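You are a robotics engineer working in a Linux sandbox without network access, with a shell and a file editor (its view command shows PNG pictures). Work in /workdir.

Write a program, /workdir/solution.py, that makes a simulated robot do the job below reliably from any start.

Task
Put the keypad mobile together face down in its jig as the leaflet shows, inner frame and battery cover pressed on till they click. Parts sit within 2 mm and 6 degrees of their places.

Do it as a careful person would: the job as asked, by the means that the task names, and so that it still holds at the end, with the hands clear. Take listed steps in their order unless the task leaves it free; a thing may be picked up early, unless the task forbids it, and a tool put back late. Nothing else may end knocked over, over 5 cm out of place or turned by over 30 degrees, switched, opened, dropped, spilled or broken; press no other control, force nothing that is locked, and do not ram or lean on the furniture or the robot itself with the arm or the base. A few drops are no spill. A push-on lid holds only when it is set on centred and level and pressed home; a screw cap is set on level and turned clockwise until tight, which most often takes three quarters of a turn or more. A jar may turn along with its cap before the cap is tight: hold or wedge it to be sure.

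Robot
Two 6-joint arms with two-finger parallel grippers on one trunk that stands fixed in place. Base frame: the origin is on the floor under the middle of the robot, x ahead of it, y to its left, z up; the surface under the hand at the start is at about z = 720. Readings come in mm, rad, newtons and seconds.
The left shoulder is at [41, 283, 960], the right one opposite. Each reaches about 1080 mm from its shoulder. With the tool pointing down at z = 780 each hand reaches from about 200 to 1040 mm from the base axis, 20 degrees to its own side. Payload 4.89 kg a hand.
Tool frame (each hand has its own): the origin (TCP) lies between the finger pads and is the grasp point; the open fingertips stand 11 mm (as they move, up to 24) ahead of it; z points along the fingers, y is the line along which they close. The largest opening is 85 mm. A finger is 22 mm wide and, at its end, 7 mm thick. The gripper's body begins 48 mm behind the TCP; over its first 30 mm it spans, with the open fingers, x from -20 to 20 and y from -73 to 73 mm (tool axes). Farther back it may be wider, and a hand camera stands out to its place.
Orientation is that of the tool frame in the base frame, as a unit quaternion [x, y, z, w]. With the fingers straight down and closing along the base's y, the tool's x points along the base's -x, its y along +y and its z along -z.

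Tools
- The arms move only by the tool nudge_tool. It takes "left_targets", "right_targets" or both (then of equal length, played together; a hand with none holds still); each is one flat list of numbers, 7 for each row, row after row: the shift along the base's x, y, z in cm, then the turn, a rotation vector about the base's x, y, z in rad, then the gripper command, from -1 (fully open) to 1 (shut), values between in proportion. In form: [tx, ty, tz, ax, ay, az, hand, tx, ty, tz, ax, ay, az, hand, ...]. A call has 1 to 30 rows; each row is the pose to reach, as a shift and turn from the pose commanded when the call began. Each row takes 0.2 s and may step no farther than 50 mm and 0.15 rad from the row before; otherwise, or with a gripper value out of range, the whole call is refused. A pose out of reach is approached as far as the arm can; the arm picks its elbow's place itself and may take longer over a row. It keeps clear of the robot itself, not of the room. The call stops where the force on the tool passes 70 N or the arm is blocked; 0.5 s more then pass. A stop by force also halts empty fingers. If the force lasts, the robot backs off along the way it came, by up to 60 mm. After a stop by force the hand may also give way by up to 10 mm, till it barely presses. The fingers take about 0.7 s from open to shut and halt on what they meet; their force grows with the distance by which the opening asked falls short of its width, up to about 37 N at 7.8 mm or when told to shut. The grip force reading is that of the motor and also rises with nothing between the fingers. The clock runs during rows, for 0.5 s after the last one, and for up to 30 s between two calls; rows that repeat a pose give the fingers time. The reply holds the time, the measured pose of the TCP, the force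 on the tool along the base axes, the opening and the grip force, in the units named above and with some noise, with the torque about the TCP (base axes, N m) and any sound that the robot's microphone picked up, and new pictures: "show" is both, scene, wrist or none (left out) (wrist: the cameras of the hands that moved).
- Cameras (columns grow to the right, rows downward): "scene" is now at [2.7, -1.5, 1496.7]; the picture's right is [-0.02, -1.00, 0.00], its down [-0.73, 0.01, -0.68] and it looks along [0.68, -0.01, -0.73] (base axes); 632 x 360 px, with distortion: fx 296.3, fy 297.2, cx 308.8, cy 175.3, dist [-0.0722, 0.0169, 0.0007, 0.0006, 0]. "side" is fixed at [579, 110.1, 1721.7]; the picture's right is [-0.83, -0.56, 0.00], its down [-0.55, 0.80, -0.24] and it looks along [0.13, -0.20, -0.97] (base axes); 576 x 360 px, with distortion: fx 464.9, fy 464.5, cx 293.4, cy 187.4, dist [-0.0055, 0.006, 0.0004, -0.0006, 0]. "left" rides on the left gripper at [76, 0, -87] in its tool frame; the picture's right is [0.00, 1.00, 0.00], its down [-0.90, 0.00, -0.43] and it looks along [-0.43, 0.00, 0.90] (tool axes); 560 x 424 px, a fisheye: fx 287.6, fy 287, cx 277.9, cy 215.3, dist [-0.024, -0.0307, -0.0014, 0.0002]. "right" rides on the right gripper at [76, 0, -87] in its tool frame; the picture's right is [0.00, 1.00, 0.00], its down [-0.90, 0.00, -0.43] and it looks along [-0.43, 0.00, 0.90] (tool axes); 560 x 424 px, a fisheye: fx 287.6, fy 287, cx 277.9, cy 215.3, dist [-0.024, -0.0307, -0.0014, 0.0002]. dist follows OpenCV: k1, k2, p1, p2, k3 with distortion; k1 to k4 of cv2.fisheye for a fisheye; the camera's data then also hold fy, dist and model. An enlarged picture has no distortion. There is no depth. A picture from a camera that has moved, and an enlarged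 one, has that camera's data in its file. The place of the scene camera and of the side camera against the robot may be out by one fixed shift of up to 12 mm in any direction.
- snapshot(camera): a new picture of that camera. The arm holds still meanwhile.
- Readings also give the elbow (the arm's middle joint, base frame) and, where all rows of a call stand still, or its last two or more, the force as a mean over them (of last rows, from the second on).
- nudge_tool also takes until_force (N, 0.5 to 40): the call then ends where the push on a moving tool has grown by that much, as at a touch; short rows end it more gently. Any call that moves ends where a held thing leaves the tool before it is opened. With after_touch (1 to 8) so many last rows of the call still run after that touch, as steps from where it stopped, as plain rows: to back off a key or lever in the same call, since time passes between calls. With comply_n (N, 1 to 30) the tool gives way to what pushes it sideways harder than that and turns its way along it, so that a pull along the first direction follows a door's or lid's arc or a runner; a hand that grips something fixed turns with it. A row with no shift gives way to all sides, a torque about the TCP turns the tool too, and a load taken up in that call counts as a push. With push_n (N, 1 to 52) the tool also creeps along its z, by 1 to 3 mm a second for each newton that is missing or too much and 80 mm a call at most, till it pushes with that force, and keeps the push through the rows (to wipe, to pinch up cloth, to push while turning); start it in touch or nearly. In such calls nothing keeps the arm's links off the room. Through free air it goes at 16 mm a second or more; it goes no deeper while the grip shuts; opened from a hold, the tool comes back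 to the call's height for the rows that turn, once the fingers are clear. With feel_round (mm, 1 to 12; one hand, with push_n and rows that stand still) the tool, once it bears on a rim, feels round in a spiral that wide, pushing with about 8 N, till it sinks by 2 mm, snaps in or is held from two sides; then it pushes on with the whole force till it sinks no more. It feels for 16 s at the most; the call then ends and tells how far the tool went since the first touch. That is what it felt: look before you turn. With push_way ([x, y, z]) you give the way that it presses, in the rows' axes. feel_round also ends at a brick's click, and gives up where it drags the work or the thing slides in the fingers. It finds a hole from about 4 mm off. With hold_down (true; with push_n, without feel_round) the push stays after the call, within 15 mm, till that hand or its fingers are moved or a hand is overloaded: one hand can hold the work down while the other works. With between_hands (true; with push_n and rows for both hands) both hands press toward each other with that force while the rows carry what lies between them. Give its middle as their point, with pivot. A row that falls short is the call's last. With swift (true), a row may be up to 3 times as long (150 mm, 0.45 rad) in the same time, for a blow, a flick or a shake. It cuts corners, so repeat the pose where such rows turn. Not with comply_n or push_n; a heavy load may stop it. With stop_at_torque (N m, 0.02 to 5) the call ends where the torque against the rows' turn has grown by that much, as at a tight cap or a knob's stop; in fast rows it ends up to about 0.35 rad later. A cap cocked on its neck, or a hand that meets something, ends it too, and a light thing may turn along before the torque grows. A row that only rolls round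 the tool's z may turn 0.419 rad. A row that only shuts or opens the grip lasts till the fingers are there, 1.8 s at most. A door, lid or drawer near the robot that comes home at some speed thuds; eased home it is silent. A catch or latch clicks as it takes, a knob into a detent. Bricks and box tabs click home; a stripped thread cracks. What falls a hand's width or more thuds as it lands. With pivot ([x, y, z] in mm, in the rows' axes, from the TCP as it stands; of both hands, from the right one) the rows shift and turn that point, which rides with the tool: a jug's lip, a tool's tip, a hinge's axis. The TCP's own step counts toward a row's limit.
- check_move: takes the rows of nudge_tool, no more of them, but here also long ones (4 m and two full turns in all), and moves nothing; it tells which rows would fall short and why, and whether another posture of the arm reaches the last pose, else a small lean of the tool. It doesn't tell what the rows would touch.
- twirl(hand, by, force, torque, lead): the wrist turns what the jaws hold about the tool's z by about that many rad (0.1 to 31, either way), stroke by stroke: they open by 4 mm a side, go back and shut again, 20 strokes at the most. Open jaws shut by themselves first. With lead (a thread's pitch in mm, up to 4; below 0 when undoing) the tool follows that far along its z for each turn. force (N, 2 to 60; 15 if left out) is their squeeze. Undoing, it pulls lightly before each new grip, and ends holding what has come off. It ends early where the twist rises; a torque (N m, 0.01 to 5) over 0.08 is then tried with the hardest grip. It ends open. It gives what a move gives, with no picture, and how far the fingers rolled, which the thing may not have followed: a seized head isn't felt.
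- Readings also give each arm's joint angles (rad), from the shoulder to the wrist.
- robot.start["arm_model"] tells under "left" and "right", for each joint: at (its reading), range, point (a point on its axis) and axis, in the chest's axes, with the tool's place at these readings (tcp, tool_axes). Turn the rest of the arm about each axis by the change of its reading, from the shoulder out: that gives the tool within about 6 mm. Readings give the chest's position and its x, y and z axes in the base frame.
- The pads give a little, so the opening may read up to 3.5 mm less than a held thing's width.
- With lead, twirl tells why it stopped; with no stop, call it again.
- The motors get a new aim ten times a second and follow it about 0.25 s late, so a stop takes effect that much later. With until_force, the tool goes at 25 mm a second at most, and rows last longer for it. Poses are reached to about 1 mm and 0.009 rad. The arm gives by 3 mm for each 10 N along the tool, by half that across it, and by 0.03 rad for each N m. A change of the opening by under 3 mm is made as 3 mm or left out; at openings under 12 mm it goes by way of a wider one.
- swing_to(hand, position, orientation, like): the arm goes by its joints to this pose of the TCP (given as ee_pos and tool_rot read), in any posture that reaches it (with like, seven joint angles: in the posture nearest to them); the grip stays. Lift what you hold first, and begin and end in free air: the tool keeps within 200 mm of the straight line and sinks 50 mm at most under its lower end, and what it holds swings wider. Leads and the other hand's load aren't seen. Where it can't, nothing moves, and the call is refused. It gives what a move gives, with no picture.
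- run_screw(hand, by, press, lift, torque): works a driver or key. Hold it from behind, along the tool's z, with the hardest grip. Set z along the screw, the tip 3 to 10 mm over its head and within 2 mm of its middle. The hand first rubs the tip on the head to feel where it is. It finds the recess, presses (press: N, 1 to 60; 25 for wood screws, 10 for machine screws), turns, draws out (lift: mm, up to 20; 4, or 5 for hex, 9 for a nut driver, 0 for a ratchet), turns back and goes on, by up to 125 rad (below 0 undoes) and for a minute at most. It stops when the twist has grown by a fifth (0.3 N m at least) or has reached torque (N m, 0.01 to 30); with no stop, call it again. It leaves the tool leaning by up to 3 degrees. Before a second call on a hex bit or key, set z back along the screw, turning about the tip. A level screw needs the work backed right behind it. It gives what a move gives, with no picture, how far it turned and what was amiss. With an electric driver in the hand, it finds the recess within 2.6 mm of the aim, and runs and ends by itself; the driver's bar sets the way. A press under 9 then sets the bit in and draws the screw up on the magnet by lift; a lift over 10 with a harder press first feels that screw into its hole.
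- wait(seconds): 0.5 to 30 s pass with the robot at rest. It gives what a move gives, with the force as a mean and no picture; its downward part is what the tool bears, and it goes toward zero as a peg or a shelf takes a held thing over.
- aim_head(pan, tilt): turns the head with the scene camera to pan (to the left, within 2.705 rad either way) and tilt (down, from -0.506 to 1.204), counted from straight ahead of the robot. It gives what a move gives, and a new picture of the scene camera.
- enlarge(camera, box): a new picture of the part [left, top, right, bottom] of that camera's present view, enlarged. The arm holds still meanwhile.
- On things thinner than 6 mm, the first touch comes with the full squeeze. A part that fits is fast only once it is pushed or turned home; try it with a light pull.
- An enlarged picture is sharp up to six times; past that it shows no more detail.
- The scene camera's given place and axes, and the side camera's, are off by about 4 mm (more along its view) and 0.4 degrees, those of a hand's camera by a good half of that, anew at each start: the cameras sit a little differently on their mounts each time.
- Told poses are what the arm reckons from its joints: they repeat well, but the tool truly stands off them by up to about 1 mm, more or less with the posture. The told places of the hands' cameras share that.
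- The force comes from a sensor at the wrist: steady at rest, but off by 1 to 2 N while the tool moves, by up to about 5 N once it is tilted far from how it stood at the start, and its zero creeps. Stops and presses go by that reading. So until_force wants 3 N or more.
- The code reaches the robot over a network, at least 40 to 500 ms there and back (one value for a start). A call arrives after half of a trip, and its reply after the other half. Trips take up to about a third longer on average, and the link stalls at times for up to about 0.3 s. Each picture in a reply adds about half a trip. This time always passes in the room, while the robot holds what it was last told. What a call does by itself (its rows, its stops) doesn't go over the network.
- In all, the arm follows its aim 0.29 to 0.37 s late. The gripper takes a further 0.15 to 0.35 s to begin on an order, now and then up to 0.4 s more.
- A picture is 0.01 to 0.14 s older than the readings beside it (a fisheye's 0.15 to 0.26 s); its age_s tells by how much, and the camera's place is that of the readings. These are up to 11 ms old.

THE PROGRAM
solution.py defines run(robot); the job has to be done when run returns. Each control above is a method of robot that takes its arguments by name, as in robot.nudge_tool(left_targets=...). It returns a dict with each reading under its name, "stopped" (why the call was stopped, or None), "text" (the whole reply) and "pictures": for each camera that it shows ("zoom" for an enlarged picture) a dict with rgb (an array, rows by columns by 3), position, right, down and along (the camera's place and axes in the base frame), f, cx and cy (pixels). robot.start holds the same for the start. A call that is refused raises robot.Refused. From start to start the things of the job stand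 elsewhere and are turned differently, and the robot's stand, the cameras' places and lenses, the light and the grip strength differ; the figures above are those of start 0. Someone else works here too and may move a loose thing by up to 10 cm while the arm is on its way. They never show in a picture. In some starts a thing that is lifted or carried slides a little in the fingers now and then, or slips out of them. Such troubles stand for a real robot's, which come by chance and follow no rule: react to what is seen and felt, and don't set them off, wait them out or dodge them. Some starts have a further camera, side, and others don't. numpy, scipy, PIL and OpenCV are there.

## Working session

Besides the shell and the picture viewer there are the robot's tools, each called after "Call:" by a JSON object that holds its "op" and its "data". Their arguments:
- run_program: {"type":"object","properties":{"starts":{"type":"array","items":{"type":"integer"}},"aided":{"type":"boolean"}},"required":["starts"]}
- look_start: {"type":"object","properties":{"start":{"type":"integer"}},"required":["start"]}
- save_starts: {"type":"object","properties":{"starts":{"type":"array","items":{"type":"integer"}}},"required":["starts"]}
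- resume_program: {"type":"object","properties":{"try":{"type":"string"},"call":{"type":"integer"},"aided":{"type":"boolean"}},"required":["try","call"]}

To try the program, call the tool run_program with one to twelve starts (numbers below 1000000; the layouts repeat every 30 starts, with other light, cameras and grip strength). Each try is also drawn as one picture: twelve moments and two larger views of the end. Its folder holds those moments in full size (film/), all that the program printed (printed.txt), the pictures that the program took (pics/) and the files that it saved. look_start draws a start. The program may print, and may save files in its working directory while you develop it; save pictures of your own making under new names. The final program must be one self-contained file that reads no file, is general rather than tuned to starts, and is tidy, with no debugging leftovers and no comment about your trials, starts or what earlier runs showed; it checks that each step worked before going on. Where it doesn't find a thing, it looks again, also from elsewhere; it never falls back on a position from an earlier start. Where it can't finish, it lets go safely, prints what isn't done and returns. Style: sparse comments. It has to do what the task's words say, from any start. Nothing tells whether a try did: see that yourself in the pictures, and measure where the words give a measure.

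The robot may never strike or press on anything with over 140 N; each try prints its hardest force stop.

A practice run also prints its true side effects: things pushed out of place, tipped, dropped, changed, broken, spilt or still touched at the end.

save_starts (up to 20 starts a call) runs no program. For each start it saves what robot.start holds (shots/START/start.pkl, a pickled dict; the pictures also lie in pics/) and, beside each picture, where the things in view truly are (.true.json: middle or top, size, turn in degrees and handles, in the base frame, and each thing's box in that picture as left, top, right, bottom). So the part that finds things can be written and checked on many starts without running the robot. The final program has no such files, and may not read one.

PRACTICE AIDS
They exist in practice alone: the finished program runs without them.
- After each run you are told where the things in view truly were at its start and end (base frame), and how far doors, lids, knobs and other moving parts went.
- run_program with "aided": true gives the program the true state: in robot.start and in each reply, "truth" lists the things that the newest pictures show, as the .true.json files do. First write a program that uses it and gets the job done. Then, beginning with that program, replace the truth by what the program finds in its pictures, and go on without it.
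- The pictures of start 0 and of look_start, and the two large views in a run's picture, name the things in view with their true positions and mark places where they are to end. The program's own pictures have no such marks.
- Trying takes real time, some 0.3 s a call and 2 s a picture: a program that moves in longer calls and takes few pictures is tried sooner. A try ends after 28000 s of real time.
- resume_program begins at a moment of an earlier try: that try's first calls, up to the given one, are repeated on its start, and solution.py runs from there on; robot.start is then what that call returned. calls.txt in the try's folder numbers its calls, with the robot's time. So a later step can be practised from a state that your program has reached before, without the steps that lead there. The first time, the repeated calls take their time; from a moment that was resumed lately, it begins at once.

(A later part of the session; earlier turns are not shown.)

```bash
cd /workdir; cat src/i_job.py
```

```text
# ---------------------------------------------------------------- the job

class Job(Scout):
    def __init__(self, robot):
        super().__init__(robot)
        self.failed, self.moves, self.faced = Counter(), Counter(), False

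    def plan(self, part):
        """The cheapest grasp, with the seat that it brings the part to, if it can."""
        bench, pose = self.bench, self.bench.loose[part]
        boxes, on_table = bench.obstacles(part, 2), pose.p[2] < TABLE + 1.6
        best = (np.inf, None, None)
        for direct in (True, False)[part.fallen or not (on_table or part.long):]:
            hold = part.hold if direct or not (on_table or bench.hollow(part)) else min(part.hold, 0.4)
            for grasp in grasps(part, self.arms, direct, max(hold, 0) if on_table else hold):
                arm, cost = grasp.arm, grasp.cost + (not direct) * (300 if part is BOARD else 30) * (1 + self.moves[part])
                if cost >= best[0]:
                    break
                tool = grasp.tool(pose)
                if not arm.serves(tool):
                    continue
                cost += (clash(tool, grasp.opening, boxes, bench) + 150 * abs(tool.r.apply([0, 1, 0])[2])
                         + (0 if part.long else 30 * max(3.5 - grasp.bite(), 0))
                         + (arm is not self.working) + 12 * self.failed[grasp.kind])
                if not direct and cost < best[0]:
                    best = (cost, grasp, None)
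                for seat in grasp.seats(bench.seat(part)) if direct else []:
                    there = grasp.tool(seat)
                    if cost < best[0] and arm.serves(there):
                        outward = np.linalg.norm(((there @ arm.camera).p - bench.jig.p)[:2])
                        total = cost + clash(there.moved(1.5 * UP), grasp.span + 5, boxes, bench) + outward / 20
                        if total < best[0]:
                            best = (total, grasp, seat)
        if best[1] is None:
            raise Trouble(f'the {part.name} lies out of reach')
        note('plan', best[0], best[1].arm.side, best[1].direct, 'q', best[1].quarter, 'lean', np.degrees(best[1].lean), 'shift', best[1].shift, 'skew', np.degrees(best[1].skew))
        return best[1:]

    def plan_roll(self, part):
        """A grasp that turns a fallen part over where it lies, and the lean to let go at.

        A small part on its back goes on its side first; a large one is tipped on past that.
        """
        bench, pose = self.bench, self.bench.loose[part]
        boxes, best = bench.obstacles(part, 2), (100, None, None)
        cramped = max(part.shape.size.max() / 2 + 20 - bench.at(bench.room_for(part), pose.p)[0], 0)
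        for arm, quarter in product(self.arms, [0] if part.on_side else range(4)):
            length, flat = part.shape.size[quarter % 2], part.shape.patches[0].core[quarter % 2]
            grasp = Grasp(part, arm, False, 0.4, quarter, *((0, -5) if part.on_side else (-0.8, min(2 - flat, 0))), 0)
            lean = 0.95 if part.on_side else 0.6 if length < 25 else 1.15
            tools = grasp.tool(pose), grasp.rolled(pose, lean)
            if pose.p[2] < TABLE + 1.6 and all(arm.serves(tool) and arm.reaches(tool.moved(50 * UP), 10) for tool in tools):
                cost = (sum(clash(tool, grasp.opening, boxes, bench) for tool in tools) + 3 * cramped
                        + 10 * (length < part.shape.size.max()) + (arm is not self.working) + 12 * self.failed[grasp.kind])
                best = min(best, (cost, grasp, lean), key=lambda option: option[0])
        note('plan_roll', best[0], cramped, best[1] and (best[1].arm.side, best[1].quarter, int(np.degrees(best[2]))))
        return best[1:]

    def aim_at(self, grasp):
        """Looks at the part from over the grasp; tells whether the grasp still suits."""
        part, arm, bench = grasp.part, grasp.arm, self.bench
        known = bench.loose[part]
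        if not self.travel(arm, grasp.tool(known).moved(45 * UP), grasp.opening):
            raise Trouble(f'something stands in the way to the {part.name}')
        view = arm.look(part.shape.box(known, 12).corners())
        pose, match = spot(part.shape, view, known, 12)
        if match < 0.45 if part.fallen else match < 0.67 or not part.face_up(view, pose):
            bench.not_at[part].append(known.p)
            bench.lose(part, known.p)
            raise Trouble(f'the {part.name} is not where it was')
        off = known.inv() @ pose
        bench.loose[part] = known @ off.level(0)
        return np.linalg.norm(off.p) < 4 and abs(off.yaw) < 0.15

    def pick(self, grasp):
        """Grips a part; returns its pose in the hand."""
        part, arm, bench = grasp.part, grasp.arm, self.bench
        shape, pose = part.shape, bench.loose[part]
        tool = grasp.tool(pose)
        tips = tool.p[2] + low_corner(tool.r, grasp.span - 2)[2]
        level = pose.tilt < 0.03 and (pose.p[2] < TABLE + 1.6 or part is BOARD and not bench.over_jig(pose.p))
        if not level and part.guide and not part.long and bench.phone().gap(pose.p, 2) < 0 and not bench.hollow(part):
            tips = max(tips, bench.seat(part.guide).p[2] + part.guide.crown + 0.4)
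        above = max(pose.p[2] + shape.height + 4, TABLE + 12)
        arm.settle(Pose([*tool.p[:2], above - low_corner(tool.r, arm.width)[2]], tool.r), 0.8)
        met = arm.touch(above - (TABLE - 5 if level else tips - 1.5))
        if level and arm.floor() > TABLE + 0.8:
            met = arm.touch(6)
        floor = arm.floor()
        if (not met or abs(floor - TABLE) > 2.5) if level else floor > tips + 1.5:
            raise Trouble(f'the fingers are held up beside the {part.name}')
        error = (floor - TABLE) * level
        tips = max(tips + error, floor + 0.2 * met)
        arm.settle(Pose([*tool.p[:2], tips - low_corner(tool.r, grasp.span - 2)[2]], tool.r))
        arm.jaws(grasp.closed)
        note('gripped', arm.width, 'h', arm.floor() - error - pose.p[2], 'floor', floor)
        if not grasp.holds():
            arm.jaws(grasp.opening)
            raise Trouble(f'the fingers missed the {part.name}')
        arm.grasp = grasp
        bench.lose(part, pose.p)
        near = arm.tool @ grasp.tool(ORIGIN).inv()
        if level:
            near = near.level(pose.p[2] + error)
        if grasp.direct:
            near = self.in_hand(grasp, near, *((0.05, 0.005) if level else (2.0, 0.05)))
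        return arm.tool.inv() @ near

    def in_hand(self, grasp, near, rise, pitch):
        """Where the held part is now; pads that grip it squarely leave it free only in their own plane."""
        shape, play = grasp.part.shape, abs(grasp.skew)
        view = grasp.arm.look(shape.box(near, 5 + 25 * play).corners())
        pose, match = spot(shape, view, near, grasp.free(7, 0.5 + 35 * play), 0.015 + play,
                           rise + 4 * play, np.add(grasp.free(0.005, pitch), play / 5))
        if match < 0.5:
            raise Trouble(f'the {grasp.part.name} is not seen between the fingers')
        return pose

    def carry_level(self, grasp):
        return self.bench.top() + 7 - min(grasp.hold, 0) + 3 * grasp.part.long + 25 * abs(grasp.skew)

    def carry(self, grasp, goal):
        """Takes the held part to a pose: low, but over all things, and turning it where there is room."""
        arm, bench = grasp.arm, self.bench
        here = arm.aim @ grasp.tool(ORIGIN).inv()
        way = here.p + np.linspace(0, 1, 21)[:, None] * (goal.p - here.p)
        bulk = bench.at(bench.bulky, way)
        level = max(self.carry_level(grasp), here.p[2] + 5 * bench.over_jig(here.p, 30))
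        if bulk.max() > max(bulk[0] + 5, -grasp.part.shape.size.max() / 2 - 15):
            level = TABLE + 95
        clear = way[np.argmax(bulk < -115)] if bulk.min() < -115 else goal.p
        for pose in (here, Pose(clear, here.r), goal):
            arm.go(grasp.tool(pose.level(level)), step=25, hold=0)
        arm.go(grasp.tool(goal))

    def lookout(self, grasp, seat):
        """A pose for the held part near its seat from which the camera sees enough of the jig."""
        arm, bench = grasp.arm, self.bench
        points, normals = bench.jig.apply(JIG.points[~JIG.foot]), np.abs(JIG.normals[~JIG.foot, :2])

        def worth(pose):
            tool = arm.within_reach(grasp.tool(pose))
            view = View(arm.lens, hand_boxes(tool, arm.width) + [grasp.part.shape.box(pose, 2), bench.phone()])
            view.pose = tool @ arm.camera
            ends, sides = normals[view.sees(points, view.project(points), 12)].sum(0) / normals.sum(0)
            return min(ends, 0.4) + min(sides, 0.4) - np.linalg.norm(pose.p - seat.p) / 1000

        above = seat.level(self.carry_level(grasp))
        return max((above.moved(bench.jig.r.apply([along, 0, 0])) for along in range(-60, 61, 10)), key=worth)

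    def release(self, grasp, width):
        grasp.arm.grasp = None
        grasp.arm.jaws(width)
        grasp.arm.lift(14)

    def set_down(self, grasp):
        """Lays the held part on bare table, or the board on its rest."""
        part, arm, bench = grasp.part, grasp.arm, self.bench
        for last in (False, False, True):
            stops = [Pose(place, bench.jig.r * turn(k * np.pi / 2))
                     for place in bench.free_places(part)[:10] for k in range(4)]
            if part is BOARD and bench.board_rest:
                stops[:0] = [bench.board_rest.moved(BOARD_REST.top * UP).turned(yaw) for yaw in (0, np.pi)]
            boxes = bench.obstacles(part, 2)
            costs = [k / 4 + 2 * (k % 2) + (grasp.tool(stop).r * arm.aim.r.inv()).magnitude()
                     + clash(grasp.tool(stop), grasp.opening, boxes, bench) + 1000 * (not arm.serves(grasp.tool(stop)))
                     for k, stop in enumerate(stops)]
            stop = stops[np.argmin(costs)]
            self.carry(grasp, stop.moved(14 * UP))
            if arm.touch(20) and arm.tool.p[2] - grasp.tool(stop).p[2] < 4 + 6 * part.long or last:
                break
            bench.block(stop.p)
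        self.release(grasp, grasp.opening)
        self.moves[part] += 1
        bench.record(part, stop)
        bench.not_at[part].clear()

    def roll(self, grasp, lean):
        """Turns a fallen part over; one on its side first has to show the camera its face."""
        part, arm, bench = grasp.part, grasp.arm, self.bench
        pose = bench.loose[part]
        if part.on_side and not self.faced:
            view = arm.look(part.shape.box(pose, 5).corners())
            face, match = spot(part.upright, view, pose @ part.tipped(), 1.5, 0.01, 0.5, 0.05)
            note('face', match, marks(part.upright, view, face))
            if not part.face_up(view, face):
                bench.loose[part], self.faced = pose.turned(np.pi), True
                return
        self.faced = False
        self.pick(grasp)
        height, end = 22 + part.shape.size.max() / 2, grasp.rolled(pose, lean)
        arm.lift(height)
        arm.go(Pose([*end.p[:2], max(arm.aim.p[2], end.p[2] + 10)], end.r), hold=0)
        arm.go(end.moved(6 * UP), step=10)
        arm.touch(9)
        note('rolled', arm.tool.p - end.p)
        self.release(grasp, grasp.opening)

    def place(self, grasp, held, seat):
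        part, arm, bench = grasp.part, grasp.arm, self.bench
        self.carry(grasp, self.lookout(grasp, seat))
        seat = self.sight(arm, part, part.shape.box(arm.tool @ held, 2))[0].turned(seat.yaw - bench.seat(part).yaw)
        for _ in range(3):
            arm.go(seat.level(self.carry_level(grasp)) @ held.inv())
            before = arm.tool @ held
            now = self.in_hand(grasp, before, *((1.0, 0.03) if part.long else (0.3, 0.01)))
            slid, held = before.inv() @ now, arm.tool.inv() @ now
            note('slid', slid)
            if np.linalg.norm(slid.p) > (12 if part.long else 0.9):
                raise Trouble(f'the {part.name} has slid in the fingers')
            if slid.r.magnitude() < 0.025:
                break
        goal = seat @ held.inv()
        arm.settle(goal.moved(9 * UP))
        arm.touch(13, 5)
        note('proud', part.name, arm.tool.p - goal.p)
        if arm.tool.p[2] - goal.p[2] > (6.5 if part.long else 3.5):
            raise Trouble(f'the {part.name} is held up over its seat')
        arm.rub(4, seat.yaw)
        note('rubbed', part.name, arm.tool.p - goal.p)
        # Fingers that open while they bear down would drag the shell along.
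        arm.lift(1)
        note('eased', arm.tool.p - goal.p)
        self.release(grasp, grasp.span + 5)

    def feel(self, point, yaw):
        """Brings shut fingertips down on a point; returns their arm."""
        def cost(option):
            arm, pose = option
            return (60 * (np.pi - pose.tilt) + 6 * (arm is not self.working)
                    + (pose.r * arm.aim.r.inv()).magnitude() + 1000 * (not arm.serves(pose)))

        turns = [(pointing_down(yaw + side, lean), lean)
                 for side in (0, np.pi) for lean in np.radians(range(-24, 25, 2))]
        poses = [Pose(point - low_corner(r, 0) * (1 if lean else UP), r) for r, lean in turns]
        arm, goal = min(product(self.arms, poses), key=cost)
        if self.travel(arm, goal.moved(16 * UP), 0):
            arm.settle(goal.moved(12 * UP), 1.0)
            arm.touch(15, 4)
        return arm

    def shove(self, part):
        """Pushes a part that the fingers can't get hold of to where they can."""
        edge, way = self.bench.way_out(part)
        note('shove', edge, way)
        self.bench.lose(part, self.bench.loose[part].p + way)
        ahead = way / np.linalg.norm(way)
        arm = self.feel(edge - 12 * ahead, np.arctan2(-way[0], way[1]))
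        arm.go(arm.aim.moved(-0.9 * UP), hold=0)
        arm.go(arm.aim.moved(way + 5 * ahead), step=3, until_force=15)
        note('  shoved', arm.tool.p, arm.floor())
        arm.go(arm.aim.moved(3 * UP - 4 * ahead), hold=0)
        arm.lift(30)

    def drag(self, part, goal):
        """Draws a part along under the fingertips."""
        pose = self.bench.loose[part]
        self.bench.lose(part, goal.p)
        arm = self.feel(pose.apply(part.shape.height * UP), goal.yaw)
        way = [arm.aim.moved(t * (goal.p - pose.p) * [1, 1, 0]) for t in np.linspace(0, 1, 16)]
        arm.rows(way[:1] * 3 + way + way[-1:] * 3, push_n=3, push_way=[0, 0, -1])
        note('dragged', goal.p - pose.p, arm.tool.p - way[0].p, arm.floor())
        arm.lift(20)

    def centre(self, part, seat):
        """Shunts a part that hangs on the rim of its pocket to and fro between loose jaws."""
        for way in (1, 0):
            options = [grasp for grasp in grasps(part, self.arms, False, 2.5) if grasp.quarter % 2 == way]
            grasp = min(options, key=lambda grasp: (
                grasp.cost + 10 * (grasp.arm is not self.working) + 1000 * (not grasp.arm.serves(grasp.tool(seat)))
                + (grasp.tool(seat).r * grasp.arm.aim.r.inv()).magnitude()))
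            arm, tool = grasp.arm, grasp.tool(seat)
            if self.travel(arm, tool.moved(20 * UP), grasp.opening):
                arm.settle(tool.moved(9 * UP))
                if arm.touch(9):
                    arm.lift(1)
                note('centre', arm.side, np.degrees(grasp.lean), arm.tool.p - tool.p)
                arm.jaws(grasp.width)
                arm.rows([arm.aim @ Pose([0, y, 0]) for y in (1.5, 2.5, 2.5, 0, -2.5, -2.5, -2.5, 0, 0)])
                self.release(grasp, grasp.opening)

    def check(self, part):
        """Works a part home and makes sure that it sits in its place."""
        bench, seat = self.bench, self.bench.seat(part)
        crown, proud = seat.apply(part.crown * UP), 1.5 * part.clicks
        seen, off = seat, bench.misfit(part, bench.loose.get(part, seat))
        bench.lose(part, seat.p)
        for swing in (0, 1.2, -1.2):
            shift = seat.r.apply(off.p) * [1, 1, 0]
            if shift.any() and not part.long:
                self.centre(part, seen)
                shift = np.zeros(3)
            arm = self.feel(crown + shift, seat.yaw)
            note('first', arm.floor() - crown[2])
            if part.long and -2.8 < arm.floor() - crown[2] < proud + 5:
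                arm.rub(3, seat.yaw, -shift)
            high = arm.floor() - crown[2]
            arm.lift(20)
            arm.go(Pose([*arm.aim.p[:2], TRAVEL - 30], pointing_down(swing or heading(arm.aim.r))), 85, hold=4)
            seen, view = self.sight(arm, part, part.shape.box(seat, 2))
            pose, match = spot(part.shape, view, seen.moved(np.clip(high, 0, 5) * UP), 7, np.pi, 0.3, 0.01)
            off = bench.misfit(part, seat @ seen.inv() @ pose)
            note('sits', part.name, off, 'high', high, 'm', match)
            if match < 0.55 or not part.face_up(view, pose):
                off = ORIGIN
            elif np.linalg.norm(off.p[:2]) < 1.3 and abs(off.yaw) < 0.07 and -2.8 < high < 1.05 + 1.5 * proud:
                return
            elif abs(off.yaw) > 0.2 or np.abs(off.p[:2]).max() > 4 and not part.long:
                break
        raise Trouble(f'the {part.name} does not sit in its place')

    def clicks(self):
        return sum(arm.clicks for arm in self.arms)

    def click(self, part, clicks):
        seat = self.bench.seat(part)
        for x, force in ((0, 33), (0, 40), (-40, 40), (40, 40), (0, 40)):
            arm = self.feel(seat.apply([x, 0, part.crown]), seat.yaw)
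            arm.touch(force / 2, force)
            arm.lift(20)
            note('pressed', x, force, self.clicks() - clicks)
            if self.clicks() > clicks:
                return
        raise Trouble(f'the {part.name} does not click')

    def recover(self, trouble):
        """Frees the hand after a step that went wrong."""
        arm = self.working
        for _ in range(3):
            try:
                if arm and arm.grasp:
                    grasp = arm.grasp
                    arm.go(arm.aim, hold=3)
                    if isinstance(trouble, Slip) or not grasp.holds():
                        self.bench.lose(grasp.part, arm.tool.p)
                        self.release(grasp, grasp.span + 5)
                    else:
                        self.set_down(grasp)
                return
            except Trouble as further:
                trouble = further

    def nearly_home(self, part):
        off = self.bench.misfit(part, self.bench.loose[part])
        return not part.fallen and np.linalg.norm(off.p[:2]) < 5 and abs(off.p[2]) < 5 and abs(off.yaw) < 0.15 and off.tilt < 0.4

    def fit_part(self, part):
        rubbed, clicks, misses = False, self.clicks(), 0
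        for _ in range(24):
            grasp = None
            try:
                self.find(part)
                pose, hollow = self.bench.loose[part], self.bench.hollow(part)
                if hollow and np.linalg.norm(hollow.p - pose.p) > 3 + self.moves[part]:
                    self.moves[part] += 1
                    self.drag(part, hollow)
                    continue
                if not hollow and misses >= 2 + 2 * self.bench.over_jig(pose.p):
                    misses = 0
                    self.shove(part)
                    continue
                grasp, lean = self.plan_roll(part) if part.fallen else (None, None)
                if grasp:
                    if self.aim_at(grasp):
                        self.roll(grasp, lean)
                    continue
                if rubbed or not self.nearly_home(part):
                    grasp, seat = self.plan(part)
                    if not self.aim_at(grasp):
                        continue
                    misses += 1
                    held = self.pick(grasp)
                    rubbed, clicks, misses = False, self.clicks(), 0
                    if not seat:
                        self.set_down(grasp)
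                        continue
                    self.place(grasp, held, seat)
                rubbed = True
                self.check(part)
                if part.clicks:
                    self.click(part, clicks)
                self.bench.fitted.append(part)
                return
            except Lost:
                raise
            except Trouble as trouble:
                print(f'Trying again, as {trouble}.')
                note('TROUBLE', trouble)
                self.failed[grasp and grasp.kind] += 1
                self.recover(trouble)
        raise Trouble(f'the {part.name} could not be fitted')


def run(robot):
    job = Job(robot)
    try:
        job.prepare()
        for part in STEPS:
            if part not in job.bench.fitted:
                job.fit_part(part)
        print('The mobile is assembled.')
    except (Trouble, robot.Refused) as trouble:
        job.recover(trouble)
        print(f'Stopped, as {trouble}. Not fitted:', ', '.join(part.name for part in STEPS if part not in job.bench.fitted))
    for arm in job.arms:
        with suppress(Trouble):
            job.park(arm)
```

```bash
cd /workdir; cat devlog.py tmp/drop.py brief.py show.py lastpics.py dv.py ed.py; ls runs | tail -20
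```

```text
# ---- development hooks
import pickle as _pk, time as _tm, traceback as _tb
np.set_printoptions(precision=2, suppress=True, linewidth=200)
_LOG, _TXT, _ST = [], [], {}
def _f(a):
    if isinstance(a, (float, np.floating)): return '%.2f' % a
    if isinstance(a, Pose): return '%s y%.1f t%.1f' % (a.p, np.degrees(a.yaw), np.degrees(a.tilt))
    return str(a)
def note(*a):
    _TXT.append('[%d] ' % _ST.get('n', 0) + ' '.join(_f(x) for x in a))
def _pp(p): return (p.p, p.r.as_quat())
def _plain(v):
    d = dict(v.__dict__)
    for k in ('told', 'pose'): d[k] = _pp(d[k])
    d['covers'] = [(_pp(b.pose), b.low, b.high) for b in d['covers']]
    d['rgb'] = cv2.imencode('.jpg', d['rgb'], [cv2.IMWRITE_JPEG_QUALITY, 98, cv2.IMWRITE_JPEG_SAMPLING_FACTOR, cv2.IMWRITE_JPEG_SAMPLING_FACTOR_444])[1]
    return d
_SH = {p.name + ('/%d' % k if k else ''): s for p in STEPS for k, s in enumerate(p.looks)}; _SH['jig'] = JIG
_PT = {p.name: p for p in STEPS}
_spot = spot
def spot(shape, view, near, *a, **k):
    pose, match = _spot(shape, view, near, *a, **k)
    name = [n for n, s in _SH.items() if s is shape][0]
    who = [f.name for f in _tb.extract_stack()[:-1] if f.name != '<listcomp>'][-1]
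    if who != 'calibrate':
        note('  spot#%d' % len(_LOG), who, name, pose, 'd', pose.p - near.p, 'm', match)
    _LOG.append(dict(name=name, who=who, view=_plain(view), near=_pp(near), args=a[:4], pose=_pp(pose), match=match))
    return pose, match
_chart = Bench.chart
def _chart2(self, views, *a):
    t = _tm.time(); _chart(self, views, *a)
    _ST.setdefault('charts', []).append(([_plain(v) for v in views], _pp(self.jig)))
    note('chart %.0fs' % (_tm.time() - t), 'missing', [p.name for p in STEPS if p not in self.loose and p not in self.fitted], 'jig', self.jig)
Bench.chart = _chart2
class _Robot:
    def __init__(s, r): s.r = r; s.start = r.start; s.Refused = r.Refused
    def __getattr__(s, name):
        f = getattr(s.r, name)
        def call(**k):
            _ST['n'] = _ST.get('n', 0) + 1
            res = f(**k)
            if res.get('stopped') and 'as much as was asked' not in res['stopped']: note('  STOP', res['stopped'][:200])
            for l in res['text'].split('\n'):
                if 'heard' in l: note('  SOUND', l[:200])
            if res.get('truth'): _ST['truth'] = res['truth']
            return res
        return call
def _enc(o):
    if isinstance(o, Pose): return ('POSE', o.p, o.r.as_quat())
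    if isinstance(o, Part): return ('PART', o.name)
    if isinstance(o, dict): return {_enc(k): _enc(v) for k, v in o.items()}
    if isinstance(o, list): return [_enc(v) for v in o]
    return o
def _dec(o):
    if isinstance(o, tuple) and o and isinstance(o[0], str) and o[0] == 'POSE': return Pose(o[1], Rot.from_quat(o[2]))
    if isinstance(o, tuple) and o and isinstance(o[0], str) and o[0] == 'PART': return _PT[o[1]]
    if isinstance(o, dict): return {_dec(k): _dec(v) for k, v in o.items()}
    if isinstance(o, list): return [_dec(v) for v in o]
    return o
import zlib as _zl
def _snap(self, part):
    _ST.setdefault('states', {})[_ST.get('n', 0)] = _zl.compress(_pk.dumps(dict(step=STEPS.index(part), bench=_enc(self.bench.__dict__), working=self.working and self.working.side,
        arms=[_enc({k: (dict(v, rgb=np.zeros_like(v['rgb'])) if k == 'lens' else v) for k, v in a.__dict__.items() if k != 'robot'}) for a in self.arms])), 1)
_fit_part = Job.fit_part
def _fit_part2(self, part):
    _snap(self, part)
    note('==', part.name)
    return _fit_part(self, part)
Job.fit_part = _fit_part2
_find = Job.find
def _find2(self, part):
    if part in self.bench.last_seen or part not in self.bench.loose:
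        _snap(self, part)
        note('-- find', part.name)
    return _find(self, part)
Job.find = _find2
RESUME = None
def _restore(robot, state):
    state = _pk.loads(_zl.decompress(state))
    job = Job.__new__(Job); job.bench = Bench(); job.bench.__dict__.update(_dec(state['bench'])); job.arms = []
    job.asides = cycle([70, -70, 0]); job.failed = Counter(); job.moves = Counter(); job.faced = False
    for d in state['arms']:
        a = Arm.__new__(Arm); a.grasp = None; a.__dict__.update(_dec(d)); a.robot = robot; job.arms.append(a)
    job.working = {a.side: a for a in job.arms}.get(state['working'])
    return job
def _resumed(robot):
    import glob
    state = _pk.load(open(sorted(glob.glob('/workdir/runs/%s*/log.pkl' % RESUME[0]), key=len)[0], 'rb'))['states'][RESUME[1]]
    _ST['n'] = RESUME[1]
    job = _restore(robot, state)
    if 'experiment' in globals(): return experiment(job)
    job.prepare = lambda: None
    job.bench.last_seen = {p: v for p, v in job.bench.last_seen.items() if p not in job.bench.loose}
    globals()['Job'] = lambda robot: job
    if len(RESUME) > 2: del STEPS[RESUME[2]:]
    _run(robot)
_run = run
def run(robot):
    t = _tm.time()
    try:
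        (_resumed if RESUME else _run)(_Robot(robot))
    except Exception:
        print(_tb.format_exc()[-1500:])
    finally:
        open('notes.txt', 'w').write('\n'.join(_TXT) + '\n')
        _pk.dump(dict(log=_LOG, charts=_ST.get('charts'), states=_ST.get('states')), open('log.pkl', 'wb'))
        print('real %.0fs cpu %.0fs' % (_tm.time() - t, _tm.process_time()))
# practice only: lets parts fall on the way
_rng = np.random.default_rng()
_DROP = {}
P_DROP = 0.6
_rows = Arm.rows
def _rows2(self, poses, **options):
    g = self.grasp
    who = [f.name for f in _tb.extract_stack()]
    if g and 'recover' not in who and 'carry' in who and 'place' in who and not options:
        job = _DROP['job']
        if g.part not in _DROP:
            d = np.linalg.norm((self.aim.p - job.bench.seat(g.part).p)[:2])
            _DROP[g.part] = _rng.uniform(0, 1)**1.5 * d + 12 if _rng.random() < P_DROP else -1
        near = [k for k, q in enumerate(poses) if np.linalg.norm(((q @ g.tool(ORIGIN).inv()).p - job.bench.seat(g.part).p)[:2]) < _DROP[g.part]]
        if near and np.linalg.norm((poses[-1].p - self.aim.p)[:2]) > 5:
            k = near[0]; _DROP[g.part] = -1
            flat = []
            poses = poses[:k + 2]
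            opened = float(np.clip(1 - 2 * (g.span + 6) / 85, -1, 1))
            for i, pose in enumerate(poses):
                flat += [*(pose.p - self.aim.p) / 10, *(pose.r * self.aim.r.inv()).as_rotvec(), opened if i >= k else self.command]
            self.read(self.robot.nudge_tool(**{f'{self.side}_targets': [float(v) for v in flat]}))
            self.aim, self.command = self.tool, opened
            note('FORCED DROP', g.part.name, job.bench.jig.inv().apply(self.tool.p))
            raise Slip(f'the {g.part.name} was dropped (test)')
    return _rows(self, poses, **options)
Arm.rows = _rows2
_fp = Job.fit_part
def _fp2(self, part):
    _DROP['job'] = self
    return _fp(self, part)
Job.fit_part = _fp2
import sys,glob,re
for d in sorted(glob.glob(f'/workdir/runs/{sys.argv[1]}_start*'),key=lambda s:int(s.split('start')[-1])):
    print('#####',d)
    L=open(d+'/notes.txt').read().split('\n')
    cur=''; S=[]; nl=0
    for l in L:
        if '== ' in l: cur=l
        m=re.search(r' m ([\d.]+)$',l)
        if 'sits' in l:
            v=re.search(r'\[\s*(-?[\d.]+)\s+(-?[\d.]+)\s+(-?[\d.]+)\s*\] y(-?[\d.]+).*high (-?[\d.]+)',l)
            if v: S.append('%.1f/%.1f'%((float(v[1])**2+float(v[2])**2)**.5,float(v[5])))
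        show=any(k in l for k in ('TROUBLE','STOP','examined','chart ','-- find')) or (m and float(m[1])<0.62 and 'search' not in l and 'locate' not in l) or ('SOUND' in l and 'snap' not in l)
        if 'plan' in l and float(l.split()[2])>36: show=True
        if 'pressed' in l and l.endswith(' 0'): show=True
        if 'slid' in l and 'TROUBLE' not in l:
            v=re.search(r'\[\s*(-?[\d.]+)\s+(-?[\d.]+)\s+(-?[\d.]+)\s*\] y',l)
            if v and max(abs(float(v[i])) for i in (1,2,3))>1.1: show=True
        if show:
            if cur: print(cur); cur=''
            print('  ',l[:140]); nl+=1
            if nl>30: print('   ...'); break
    print('sits',' '.join(S))
import sys
from dv import *
run=sys.argv[1]; ids=[int(a) for a in sys.argv[2:]]
L=pickle.load(open(sorted(glob.glob(f'/workdir/runs/{run}*/log.pkl'),key=len)[0],'rb'))['log']
P=lambda t: Pose(t[0],Rot.from_quat(t[1]))
ims=[]
for i in ids:
    e=L[i]; v=unplain(e['view']); im=overlay(SHAPES[e['name']],v,P(e['pose']))
    cv2.putText(im,'%d %s %s %.2f'%(i,e['who'],e['name'],e['match']),(4,16),0,0.5,(255,255,0),1,cv2.LINE_AA)
    ims.append(im)
save('/workdir/tmp/show.png',tile(ims,3 if len(ims)>4 else 2))
import sys,glob
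from PIL import Image
fs=sorted(glob.glob(f'/workdir/runs/{sys.argv[1]}*/pics/*zoom.png'))[-int(sys.argv[2]):]
ims=[Image.open(f).resize((480,480)) for f in fs]
c=3; r=(len(ims)+c-1)//c
o=Image.new('RGB',(480*c,480*r))
for k,i in enumerate(ims): o.paste(i,(480*(k%c),480*(k//c)))
o.save('/workdir/tmp/a.png')
import pickle, time, glob, sys, os
for _f in sorted(glob.glob('/workdir/src/[a-z]_*.py')): exec(compile(open(_f).read(),_f,'exec'))
from dev import tile, save, load, grid
def note(*a): pass
SHAPES={p.name + ('/%d' % k if k else ''): s for p in STEPS for k, s in enumerate(p.looks)}; SHAPES['jig']=JIG
PARTS={p.name:p for p in STEPS}
def key(n): return [k for k in SHAPES if n.endswith(k)][-1] if n!='jig' else n
def overlay(shape,view,pose,span=0.3):
    im=view.rgb.copy()
    idx,at,ac,w=find_edges(shape,view,pose,span)
    u=view.project(pose.apply(shape.points[idx])) if len(idx) else []
    for p,a,ww in zip(u,at,w):
        ok=ww>0 and np.linalg.norm(p-a)/view.detail(pose.p)<0.2
        cv2.circle(im,(int(p[0]*8),int(p[1]*8)),12,(0,255,0) if ok else (255,0,255),-1,cv2.LINE_AA,3)
    return im
def per_patch(shape,view,pose,span=0.6):
    """median outward miss (mm) for each patch and side"""
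    idx,at,ac,w=find_edges(shape,view,pose,span)
    P=pose.apply(shape.points[idx]); u=view.project(P)
    k=((view.project(P+0.1*pose.r.apply(shape.normals[idx]))-u)*ac).sum(1)*10
    m=((at-u)*ac).sum(1)/k
    out={}
    for p in np.unique(shape.patch[idx]):
        row=[]
        for n in ((-1,0),(1,0),(0,-1),(0,1)):
            s=(shape.patch[idx]==p)&(shape.normals[idx,:2]@n>0.85)&(w>0.3)&~shape.foot[idx]
            row.append(np.median(m[s]) if s.sum() else np.nan)
        out[p]=np.array(row)
    return out
def unplain(d):
    v=View.__new__(View); v.__dict__.update(d)
    if v.rgb.ndim<3: v.rgb=cv2.imdecode(v.rgb,1)
    P=lambda t: Pose(t[0],Rot.from_quat(t[1]))
    v.told=P(d['told']); v.pose=P(d['pose']); v.covers=[Box(P(a),b,c) for a,b,c in d['covers']]
    return v
def sub(path, a, b):
    path='/workdir/'+path
    s=open(path).read(); assert s.count(a)==1,(path,a,s.count(a)); open(path,'w').write(s.replace(a,b))
051_start43
051_start44
051_start45
052_start37
053_start38
054_start35
055_start35
056_start35
057_start35
058_start35
059_start60
059_start61
059_start62
059_start63
059_start64
059_start65
059_start66
059_start67
059_start68
059_start69
```

```bash
cd /workdir; ls runs/059_start64 | head; for s in 64 68; do echo "== $s"; grep -n "" runs/059_start$s/notes.txt | tail -60 | cut -c1-200; done
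```

```text
calls.txt
film
film.png
log.pkl
notes.txt
pics
printed.txt
solution.py
== 64
541:[819]   charted battery cover 0.86 [672. 244. 720.] y-114.5 t0.0
542:[819]   charted battery 0.50 [ 823.85 -135.38  720.  ] y92.6 t0.0
543:[819] chart 21s missing ['ringer'] jig [840.07  70.45 720.  ] y-90.1 t0.0
544:[823]   spot#317 search ringer [805.35  21.95 720.16] y-0.9 t0.2 d [-34.72 -48.5    0.16] m 0.26
545:[823]   spot#318 search ringer [805.22  23.12 726.68] y-1.3 t1.3 d [-34.85 -47.34  -1.12] m 0.46
546:[823]   spot#319 search ringer [804.08  25.   749.85] y-5.1 t0.7 d [-35.99 -45.46   0.15] m 0.37
547:[823]   spot#320 search ringer/1 [805.61 136.62 719.56] y-1.0 t0.2 d [-34.46  66.16  -0.44] m 0.40
548:[823]   spot#321 search ringer/1 [805.51 134.3  728.53] y179.7 t0.7 d [-34.56  63.85   0.73] m 0.52
549:[823]   spot#322 search ringer/1 [804.95  54.43 749.79] y179.8 t0.1 d [-35.12 -16.02   0.09] m 0.73
550:[823]   spot#323 search ringer/2 [877.59  18.66 719.89] y-0.4 t3.1 d [ 37.52 -51.79  -0.11] m 0.42
551:[823]   spot#324 search ringer/2 [875.56  20.63 728.79] y179.9 t4.8 d [ 35.49 -49.83   0.99] m 0.72
552:[823]   spot#325 search ringer/2 [870.05  37.19 750.4 ] y-179.8 t6.3 d [ 29.98 -33.26   0.7 ] m 0.87
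553:[830]   spot#326 locate ringer [856.4   50.62 749.08] y-180.0 t2.1 d [-13.64  13.42  -1.32] m 0.33
554:[830]   spot#327 locate ringer [861.72  26.03 749.95] y179.8 t5.3 d [ -8.33 -11.16  -0.45] m 0.40
555:[830]   spot#328 locate ringer [864.53  42.21 715.59] y-179.5 t2.1 d [1.81 3.43 0.22] m 0.46
556:[830]   spot#329 locate ringer [862.45  35.28 714.8 ] y178.1 t7.3 d [-0.27 -3.51 -0.57] m 0.33
557:[830] examined ringer 0 [863.39  38.74 701.99] y-179.6 t1.1 0.30 like 0.72 0.71 marks 0.34 0.34 False
558:[830]   spot#330 locate ringer/1 [855.55  50.59 748.96] y-179.9 t2.2 d [-14.49  13.4   -1.44] m 0.57
559:[830]   spot#331 locate ringer/1 [856.52  26.22 749.11] y-179.4 t2.5 d [-13.52 -10.97  -1.29] m 0.54
560:[830]   spot#332 locate ringer/1 [859.83  41.85 714.33] y-179.7 t0.3 d [ 0.87  3.46 -0.39] m 0.61
561:[830]   spot#333 locate ringer/1 [860.2   35.33 714.49] y-179.8 t0.2 d [ 1.23 -3.07 -0.24] m 0.55
562:[830] examined ringer 1 [861.36  38.64 701.99] y-179.7 t0.4 0.43 like 0.06 0.06 marks 0.03 0.02 False
563:[830]   spot#334 locate ringer/2 [870.72  36.97 750.61] y-179.6 t3.2 d [ 0.67 -0.22  0.21] m 0.61
564:[830]   spot#335 locate ringer/2 [865.11  27.88 749.83] y-179.6 t0.8 d [-4.93 -9.31 -0.57] m 0.84
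565:[830]   spot#336 locate ringer/2 [868.    30.42 741.08] y-179.7 t4.2 d [-1.84 -1.45  0.21] m 0.80
566:[830]   spot#337 locate ringer/2 [867.49  31.16 740.7 ] y-179.6 t4.0 d [-2.36 -0.7  -0.17] m 0.86
567:[830] examined ringer 2 [868.1   30.04 741.03] y-180.0 t7.1 0.69 like 0.17 0.13 marks 0.00 0.00 True
568:[838]   spot#338 locate ringer [803.03  68.41 749.89] y179.3 t6.5 d [-1.92 13.97  0.1 ] m 0.44
569:[838]   spot#339 locate ringer [803.07  36.96 749.41] y179.9 t2.3 d [ -1.88 -17.48  -0.37] m 0.42
570:[838]   spot#340 locate ringer [807.75  47.74 703.94] y179.4 t4.6 d [-2.27 -4.26  0.38] m 0.35
571:[838]   spot#341 locate ringer [811.73  47.67 702.62] y173.4 t9.6 d [ 1.71 -4.33 -0.94] m 0.33
572:[838] examined ringer 0 [802.83  54.51 750.36] y179.9 t8.7 0.38 like 0.29 0.39 marks 0.33 0.35 True
573:[838]   spot#342 locate ringer/1 [803.14  68.42 749.86] y179.6 t2.9 d [-1.81 13.99  0.08] m 0.62
574:[838]   spot#343 locate ringer/1 [803.08  49.14 749.55] y179.8 t3.8 d [-1.87 -5.29 -0.24] m 0.63
575:[838]   spot#344 locate ringer/1 [805.77  56.91 724.43] y179.9 t7.3 d [-1.52 -2.53  0.03] m 0.65
576:[838]   spot#345 locate ringer/1 [805.9   58.33 724.35] y179.8 t5.4 d [-1.39 -1.11 -0.05] m 0.60
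577:[838] examined ringer 1 [805.55  57.79 726.47] y179.9 t5.4 0.61 like 0.59 0.65 marks 0.00 0.03 True
578:[838]   spot#346 locate ringer/2 [812.35  62.85 750.19] y-179.6 t8.6 d [7.39 8.42 0.41] m 0.85
579:[838]   spot#347 locate ringer/2 [812.37  54.29 750.25] y-179.7 t8.7 d [ 7.42 -0.15  0.47] m 0.83
580:[838]   spot#348 locate ringer/2 [813.97  58.54 741.52] y-179.6 t7.4 d [-0.25 -0.61  0.13] m 0.81
581:[838]   spot#349 locate ringer/2 [814.11  59.45 741.45] y-179.5 t7.5 d [-0.12  0.3   0.05] m 0.79
582:[838] examined ringer 2 [813.74  58.8  743.01] y-179.7 t7.5 0.82 like 0.05 0.01 marks 0.01 0.00 False
583:[846]   spot#350 locate ringer [873.39  17.94 729.32] y-179.9 t8.8 d [-2.17 -2.69  0.53] m 0.52
584:[846]   spot#351 locate ringer [861.14  10.99 725.12] y89.7 t15.9 d [-14.42  -9.64  -3.67] m 0.54
585:[846]   spot#352 locate ringer [863.56  11.64 717.38] y0.9 t15.1 d [-4.61 -2.33 -0.72] m 0.42
586:[846]   spot#353 locate ringer [868.87  13.43 716.21] y89.6 t16.9 d [ 0.7  -0.54 -1.88] m 0.45
587:[846] examined ringer 0 [873.98  21.05 727.47] y179.8 t9.6 0.40 like 0.34 0.41 marks 0.33 0.26 True
588:[846]   spot#354 locate ringer/1 [873.45  17.64 728.64] y-180.0 t7.7 d [-2.11 -2.98 -0.15] m 0.65
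589:[846]   spot#355 locate ringer/1 [859.15  10.11 726.15] y88.7 t7.2 d [-16.41 -10.52  -2.64] m 0.81
590:[846]   spot#356 locate ringer/1 [862.91  13.43 720.39] y-0.9 t6.4 d [-3.9   0.53  0.03] m 0.42
591:[846]   spot#357 locate ringer/1 [860.25  12.15 718.5 ] y88.6 t8.2 d [-6.56 -0.75 -1.85] m 0.82
592:[846] examined ringer 1 [861.92  12.14 718.56] y88.4 t8.3 0.50 like 0.11 0.29 marks 0.00 0.23 False
593:[846]   spot#358 locate ringer/2 [873.27  20.45 728.99] y-178.3 t12.5 d [-2.29 -0.18  0.2 ] m 0.77
594:[846]   spot#359 locate ringer/2 [858.6    4.9  727.47] y89.5 t12.9 d [-16.96 -15.72  -1.33] m 0.72
595:[846]   spot#360 locate ringer/2 [867.83  14.18 708.38] y-179.2 t6.0 d [2.06 3.6  0.17] m 0.80
596:[846]   spot#361 locate ringer/2 [861.8    9.94 709.06] y91.8 t13.1 d [-3.96 -0.63  0.85] m 0.44
597:[846] examined ringer 2 [873.26  20.22 729.69] y179.7 t10.9 0.68 like 0.68 0.71 marks 0.00 0.08 True
598:[860]   charted battery cover 0.87 [670. 244. 720.] y-117.8 t0.0
599:[860]   charted battery 0.51 [ 823.85 -135.38  720.  ] y92.6 t0.0
600:[860] chart 21s missing ['ringer'] jig [840.07  70.45 720.  ] y-90.1 t0.0
== 68
735:[995]   charted battery cover 0.88 [670. 224. 720.] y166.9 t0.0
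736:[995]   charted battery 0.53 [982.31  84.62 720.  ] y174.9 t0.0
737:[995] chart 22s missing ['ringer'] jig [840.32 -30.05 720.  ] y-90.1 t0.0
738:[998]   spot#460 search ringer [ 854.26 -112.15  719.49] y-34.9 t0.2 d [ 13.94 -82.1   -0.51] m 0.48
739:[998]   spot#461 search ringer [ 851.87 -110.05  727.95] y-37.4 t0.7 d [ 11.56 -80.     0.15] m 0.44
740:[998]   spot#462 search ringer [ 830.56 -109.59  747.27] y-179.5 t5.2 d [ -9.76 -79.54  -2.43] m 0.46
741:[998]   spot#463 search ringer/1 [ 854.26 -112.15  719.63] y-35.0 t0.1 d [ 13.94 -82.1   -0.37] m 0.51
742:[998]   spot#464 search ringer/1 [804.86 -64.02 727.42] y180.0 t1.2 d [-35.45 -33.98  -0.38] m 0.76
743:[998]   spot#465 search ringer/1 [801.98 -16.25 750.74] y-179.8 t2.2 d [-38.34  13.8    1.04] m 0.66
744:[998]   spot#466 search ringer/2 [876.36  -3.87 720.23] y0.2 t0.8 d [36.04 26.18  0.23] m 0.49
745:[998]   spot#467 search ringer/2 [876.37  -4.35 728.93] y179.9 t8.7 d [36.05 25.69  1.13] m 0.85
746:[998]   spot#468 search ringer/2 [870.06 -15.13 750.93] y179.9 t10.5 d [29.74 14.92  1.23] m 0.88
747:[1005]   spot#469 locate ringer [850.51 -25.22 747.78] y91.6 t8.1 d [-19.56 -10.09  -3.15] m 0.45
748:[1005]   spot#470 locate ringer [849.9  -27.76 746.97] y-91.0 t4.3 d [-20.16 -12.64  -3.96] m 0.51
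749:[1005]   spot#471 locate ringer [850.65 -27.22 743.69] y-90.0 t0.1 d [ 0.33 -0.67  0.3 ] m 0.40
750:[1005]   spot#472 locate ringer [849.79 -27.31 745.4 ] y-89.9 t1.4 d [-0.53 -0.77  2.  ] m 0.51
751:[1005] examined ringer 0 [850.01 -26.97 744.12] y-90.0 t1.2 0.42 like 0.54 0.54 marks 0.16 0.14 False
752:[1005]   spot#473 locate ringer/1 [850.55 -25.26 747.68] y92.3 t9.5 d [-19.51 -10.13  -3.25] m 0.68
753:[1005]   spot#474 locate ringer/1 [849.97 -27.77 746.98] y-91.2 t4.9 d [-20.09 -12.64  -3.95] m 0.80
754:[1005]   spot#475 locate ringer/1 [850.64 -27.12 743.86] y-89.9 t0.4 d [ 0.34 -0.58  0.47] m 0.62
755:[1005]   spot#476 locate ringer/1 [849.77 -27.35 745.55] y-89.9 t1.5 d [-0.53 -0.81  2.16] m 0.82
756:[1005] examined ringer 1 [850.   -26.97 744.12] y90.0 t1.1 0.65 like 0.08 0.08 marks 0.15 0.14 False
757:[1005]   spot#477 locate ringer/2 [868.9  -14.75 750.68] y179.8 t11.6 d [-1.16  0.38 -0.25] m 0.40
758:[1005]   spot#478 locate ringer/2 [874.02  -5.18 751.6 ] y-179.8 t22.0 d [3.95 9.95 0.67] m 0.58
759:[1005]   spot#479 locate ringer/2 [872.54  -9.8  761.53] y-179.9 t19.5 d [1.22 0.53 0.24] m 0.82
760:[1005]   spot#480 locate ringer/2 [871.98 -14.08 761.37] y-180.0 t19.9 d [ 0.67 -3.76  0.08] m 0.85
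761:[1005] examined ringer 2 [871.81  -9.74 762.14] y-179.8 t19.7 0.60 like 0.44 0.53 marks 0.00 0.00 False
762:[1013]   spot#481 locate ringer [866.82 -14.21 727.35] y-179.7 t21.8 d [-9.55 -9.86 -1.58] m 0.41
763:[1013]   spot#482 locate ringer [874.13  -3.84 726.42] y-179.8 t11.3 d [-2.24  0.51 -2.51] m 0.44
764:[1013]   spot#483 locate ringer [865.01  -6.08 739.19] y-179.1 t19.7 d [-3.34  3.04 -1.12] m 0.34
765:[1013]   spot#484 locate ringer [864.17 -11.65 740.56] y-179.4 t16.5 d [-4.18 -2.53  0.25] m 0.51
766:[1013] examined ringer 0 [865.26  -8.7  733.28] y-178.6 t16.5 0.27 like 0.77 0.68 marks 0.42 0.35 False
767:[1013]   spot#485 locate ringer/1 [863.27  17.15 726.72] y-180.0 t7.3 d [-13.09  21.5   -2.21] m 0.41
768:[1013]   spot#486 locate ringer/1 [873.81   4.72 727.66] y-179.9 t10.5 d [-2.55  9.07 -1.27] m 0.58
769:[1013]   spot#487 locate ringer/1 [869.18  16.39 710.  ] y179.5 t8.8 d [-1.42  3.96 -0.29] m 0.50
770:[1013]   spot#488 locate ringer/1 [868.42   8.31 710.61] y180.0 t16.4 d [-2.18 -4.12  0.33] m 0.54
771:[1013] examined ringer 1 [875.88  -4.37 728.47] y-179.8 t11.3 0.34 like 0.42 0.42 marks 0.00 0.01 True
772:[1013]   spot#489 locate ringer/2 [872.93   4.91 728.34] y-179.6 t9.2 d [-3.43  9.27 -0.59] m 0.48
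773:[1013]   spot#490 locate ringer/2 [876.59  -3.89 729.1 ] y-179.6 t2.9 d [0.22 0.46 0.17] m 0.80
774:[1013]   spot#491 locate ringer/2 [875.33   2.17 715.84] y-179.7 t13.1 d [-0.48  0.64  0.14] m 0.60
775:[1013]   spot#492 locate ringer/2 [875.03   0.64 715.76] y179.9 t13.3 d [-0.79 -0.89  0.06] m 0.62
776:[1013] examined ringer 2 [876.72  -4.98 728.45] y-178.9 t5.4 0.46 like 0.70 0.64 marks 0.00 0.00 True
777:[1021]   spot#493 locate ringer [805.84 -64.26 727.34] y179.9 t3.8 d [ 0.97 -0.24 -0.08] m 0.35
778:[1021]   spot#494 locate ringer [805.53 -63.83 727.1 ] y179.9 t4.5 d [ 0.66  0.2  -0.32] m 0.39
779:[1021]   spot#495 locate ringer [805.8  -64.07 727.75] y180.0 t4.3 d [ 0.15 -0.03  0.05] m 0.35
780:[1021]   spot#496 locate ringer [805.45 -64.04 727.87] y179.9 t5.4 d [-0.19 -0.    0.17] m 0.38
781:[1021] examined ringer 0 [805.46 -64.02 727.82] y179.9 t5.3 0.22 like 0.45 0.46 marks 0.00 0.01 True
782:[1021]   spot#497 locate ringer/1 [805.84 -64.29 727.29] y179.9 t3.8 d [ 0.98 -0.27 -0.13] m 0.59
783:[1021]   spot#498 locate ringer/1 [805.52 -63.86 727.16] y179.9 t4.6 d [ 0.66  0.16 -0.26] m 0.64
784:[1021]   spot#499 locate ringer/1 [805.8  -64.06 727.78] y180.0 t4.3 d [0.15 0.01 0.02] m 0.59
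785:[1021]   spot#500 locate ringer/1 [805.44 -64.9  728.03] y179.9 t5.6 d [-0.21 -0.82  0.27] m 0.67
786:[1021] examined ringer 1 [805.59 -63.91 727.99] y179.0 t5.2 0.44 like 0.66 0.58 marks 0.00 0.01 True
787:[1021]   spot#501 locate ringer/2 [817.36 -57.41 727.48] y180.0 t5.2 d [12.5   6.61  0.06] m 0.83
788:[1021]   spot#502 locate ringer/2 [816.98 -70.99 727.32] y179.9 t5.3 d [12.11 -6.96 -0.1 ] m 0.84
789:[1021]   spot#503 locate ringer/2 [821.   -64.7  708.25] y179.9 t2.3 d [-0.3  -0.43 -0.07] m 0.86
790:[1021]   spot#504 locate ringer/2 [820.59 -64.   708.22] y179.9 t2.4 d [-0.7   0.27 -0.1 ] m 0.87
791:[1021] examined ringer 2 [820.55 -64.27 709.47] y178.9 t2.4 0.54 like 0.06 0.05 marks 0.15 0.00 False
792:[1036]   charted battery cover 0.88 [668. 224. 720.] y166.9 t0.0
793:[1036]   charted battery 0.55 [982.31  84.62 720.  ] y174.9 t0.0
794:[1036] chart 22s missing ['ringer'] jig [840.32 -30.05 720.  ] y-90.1 t0.0
```

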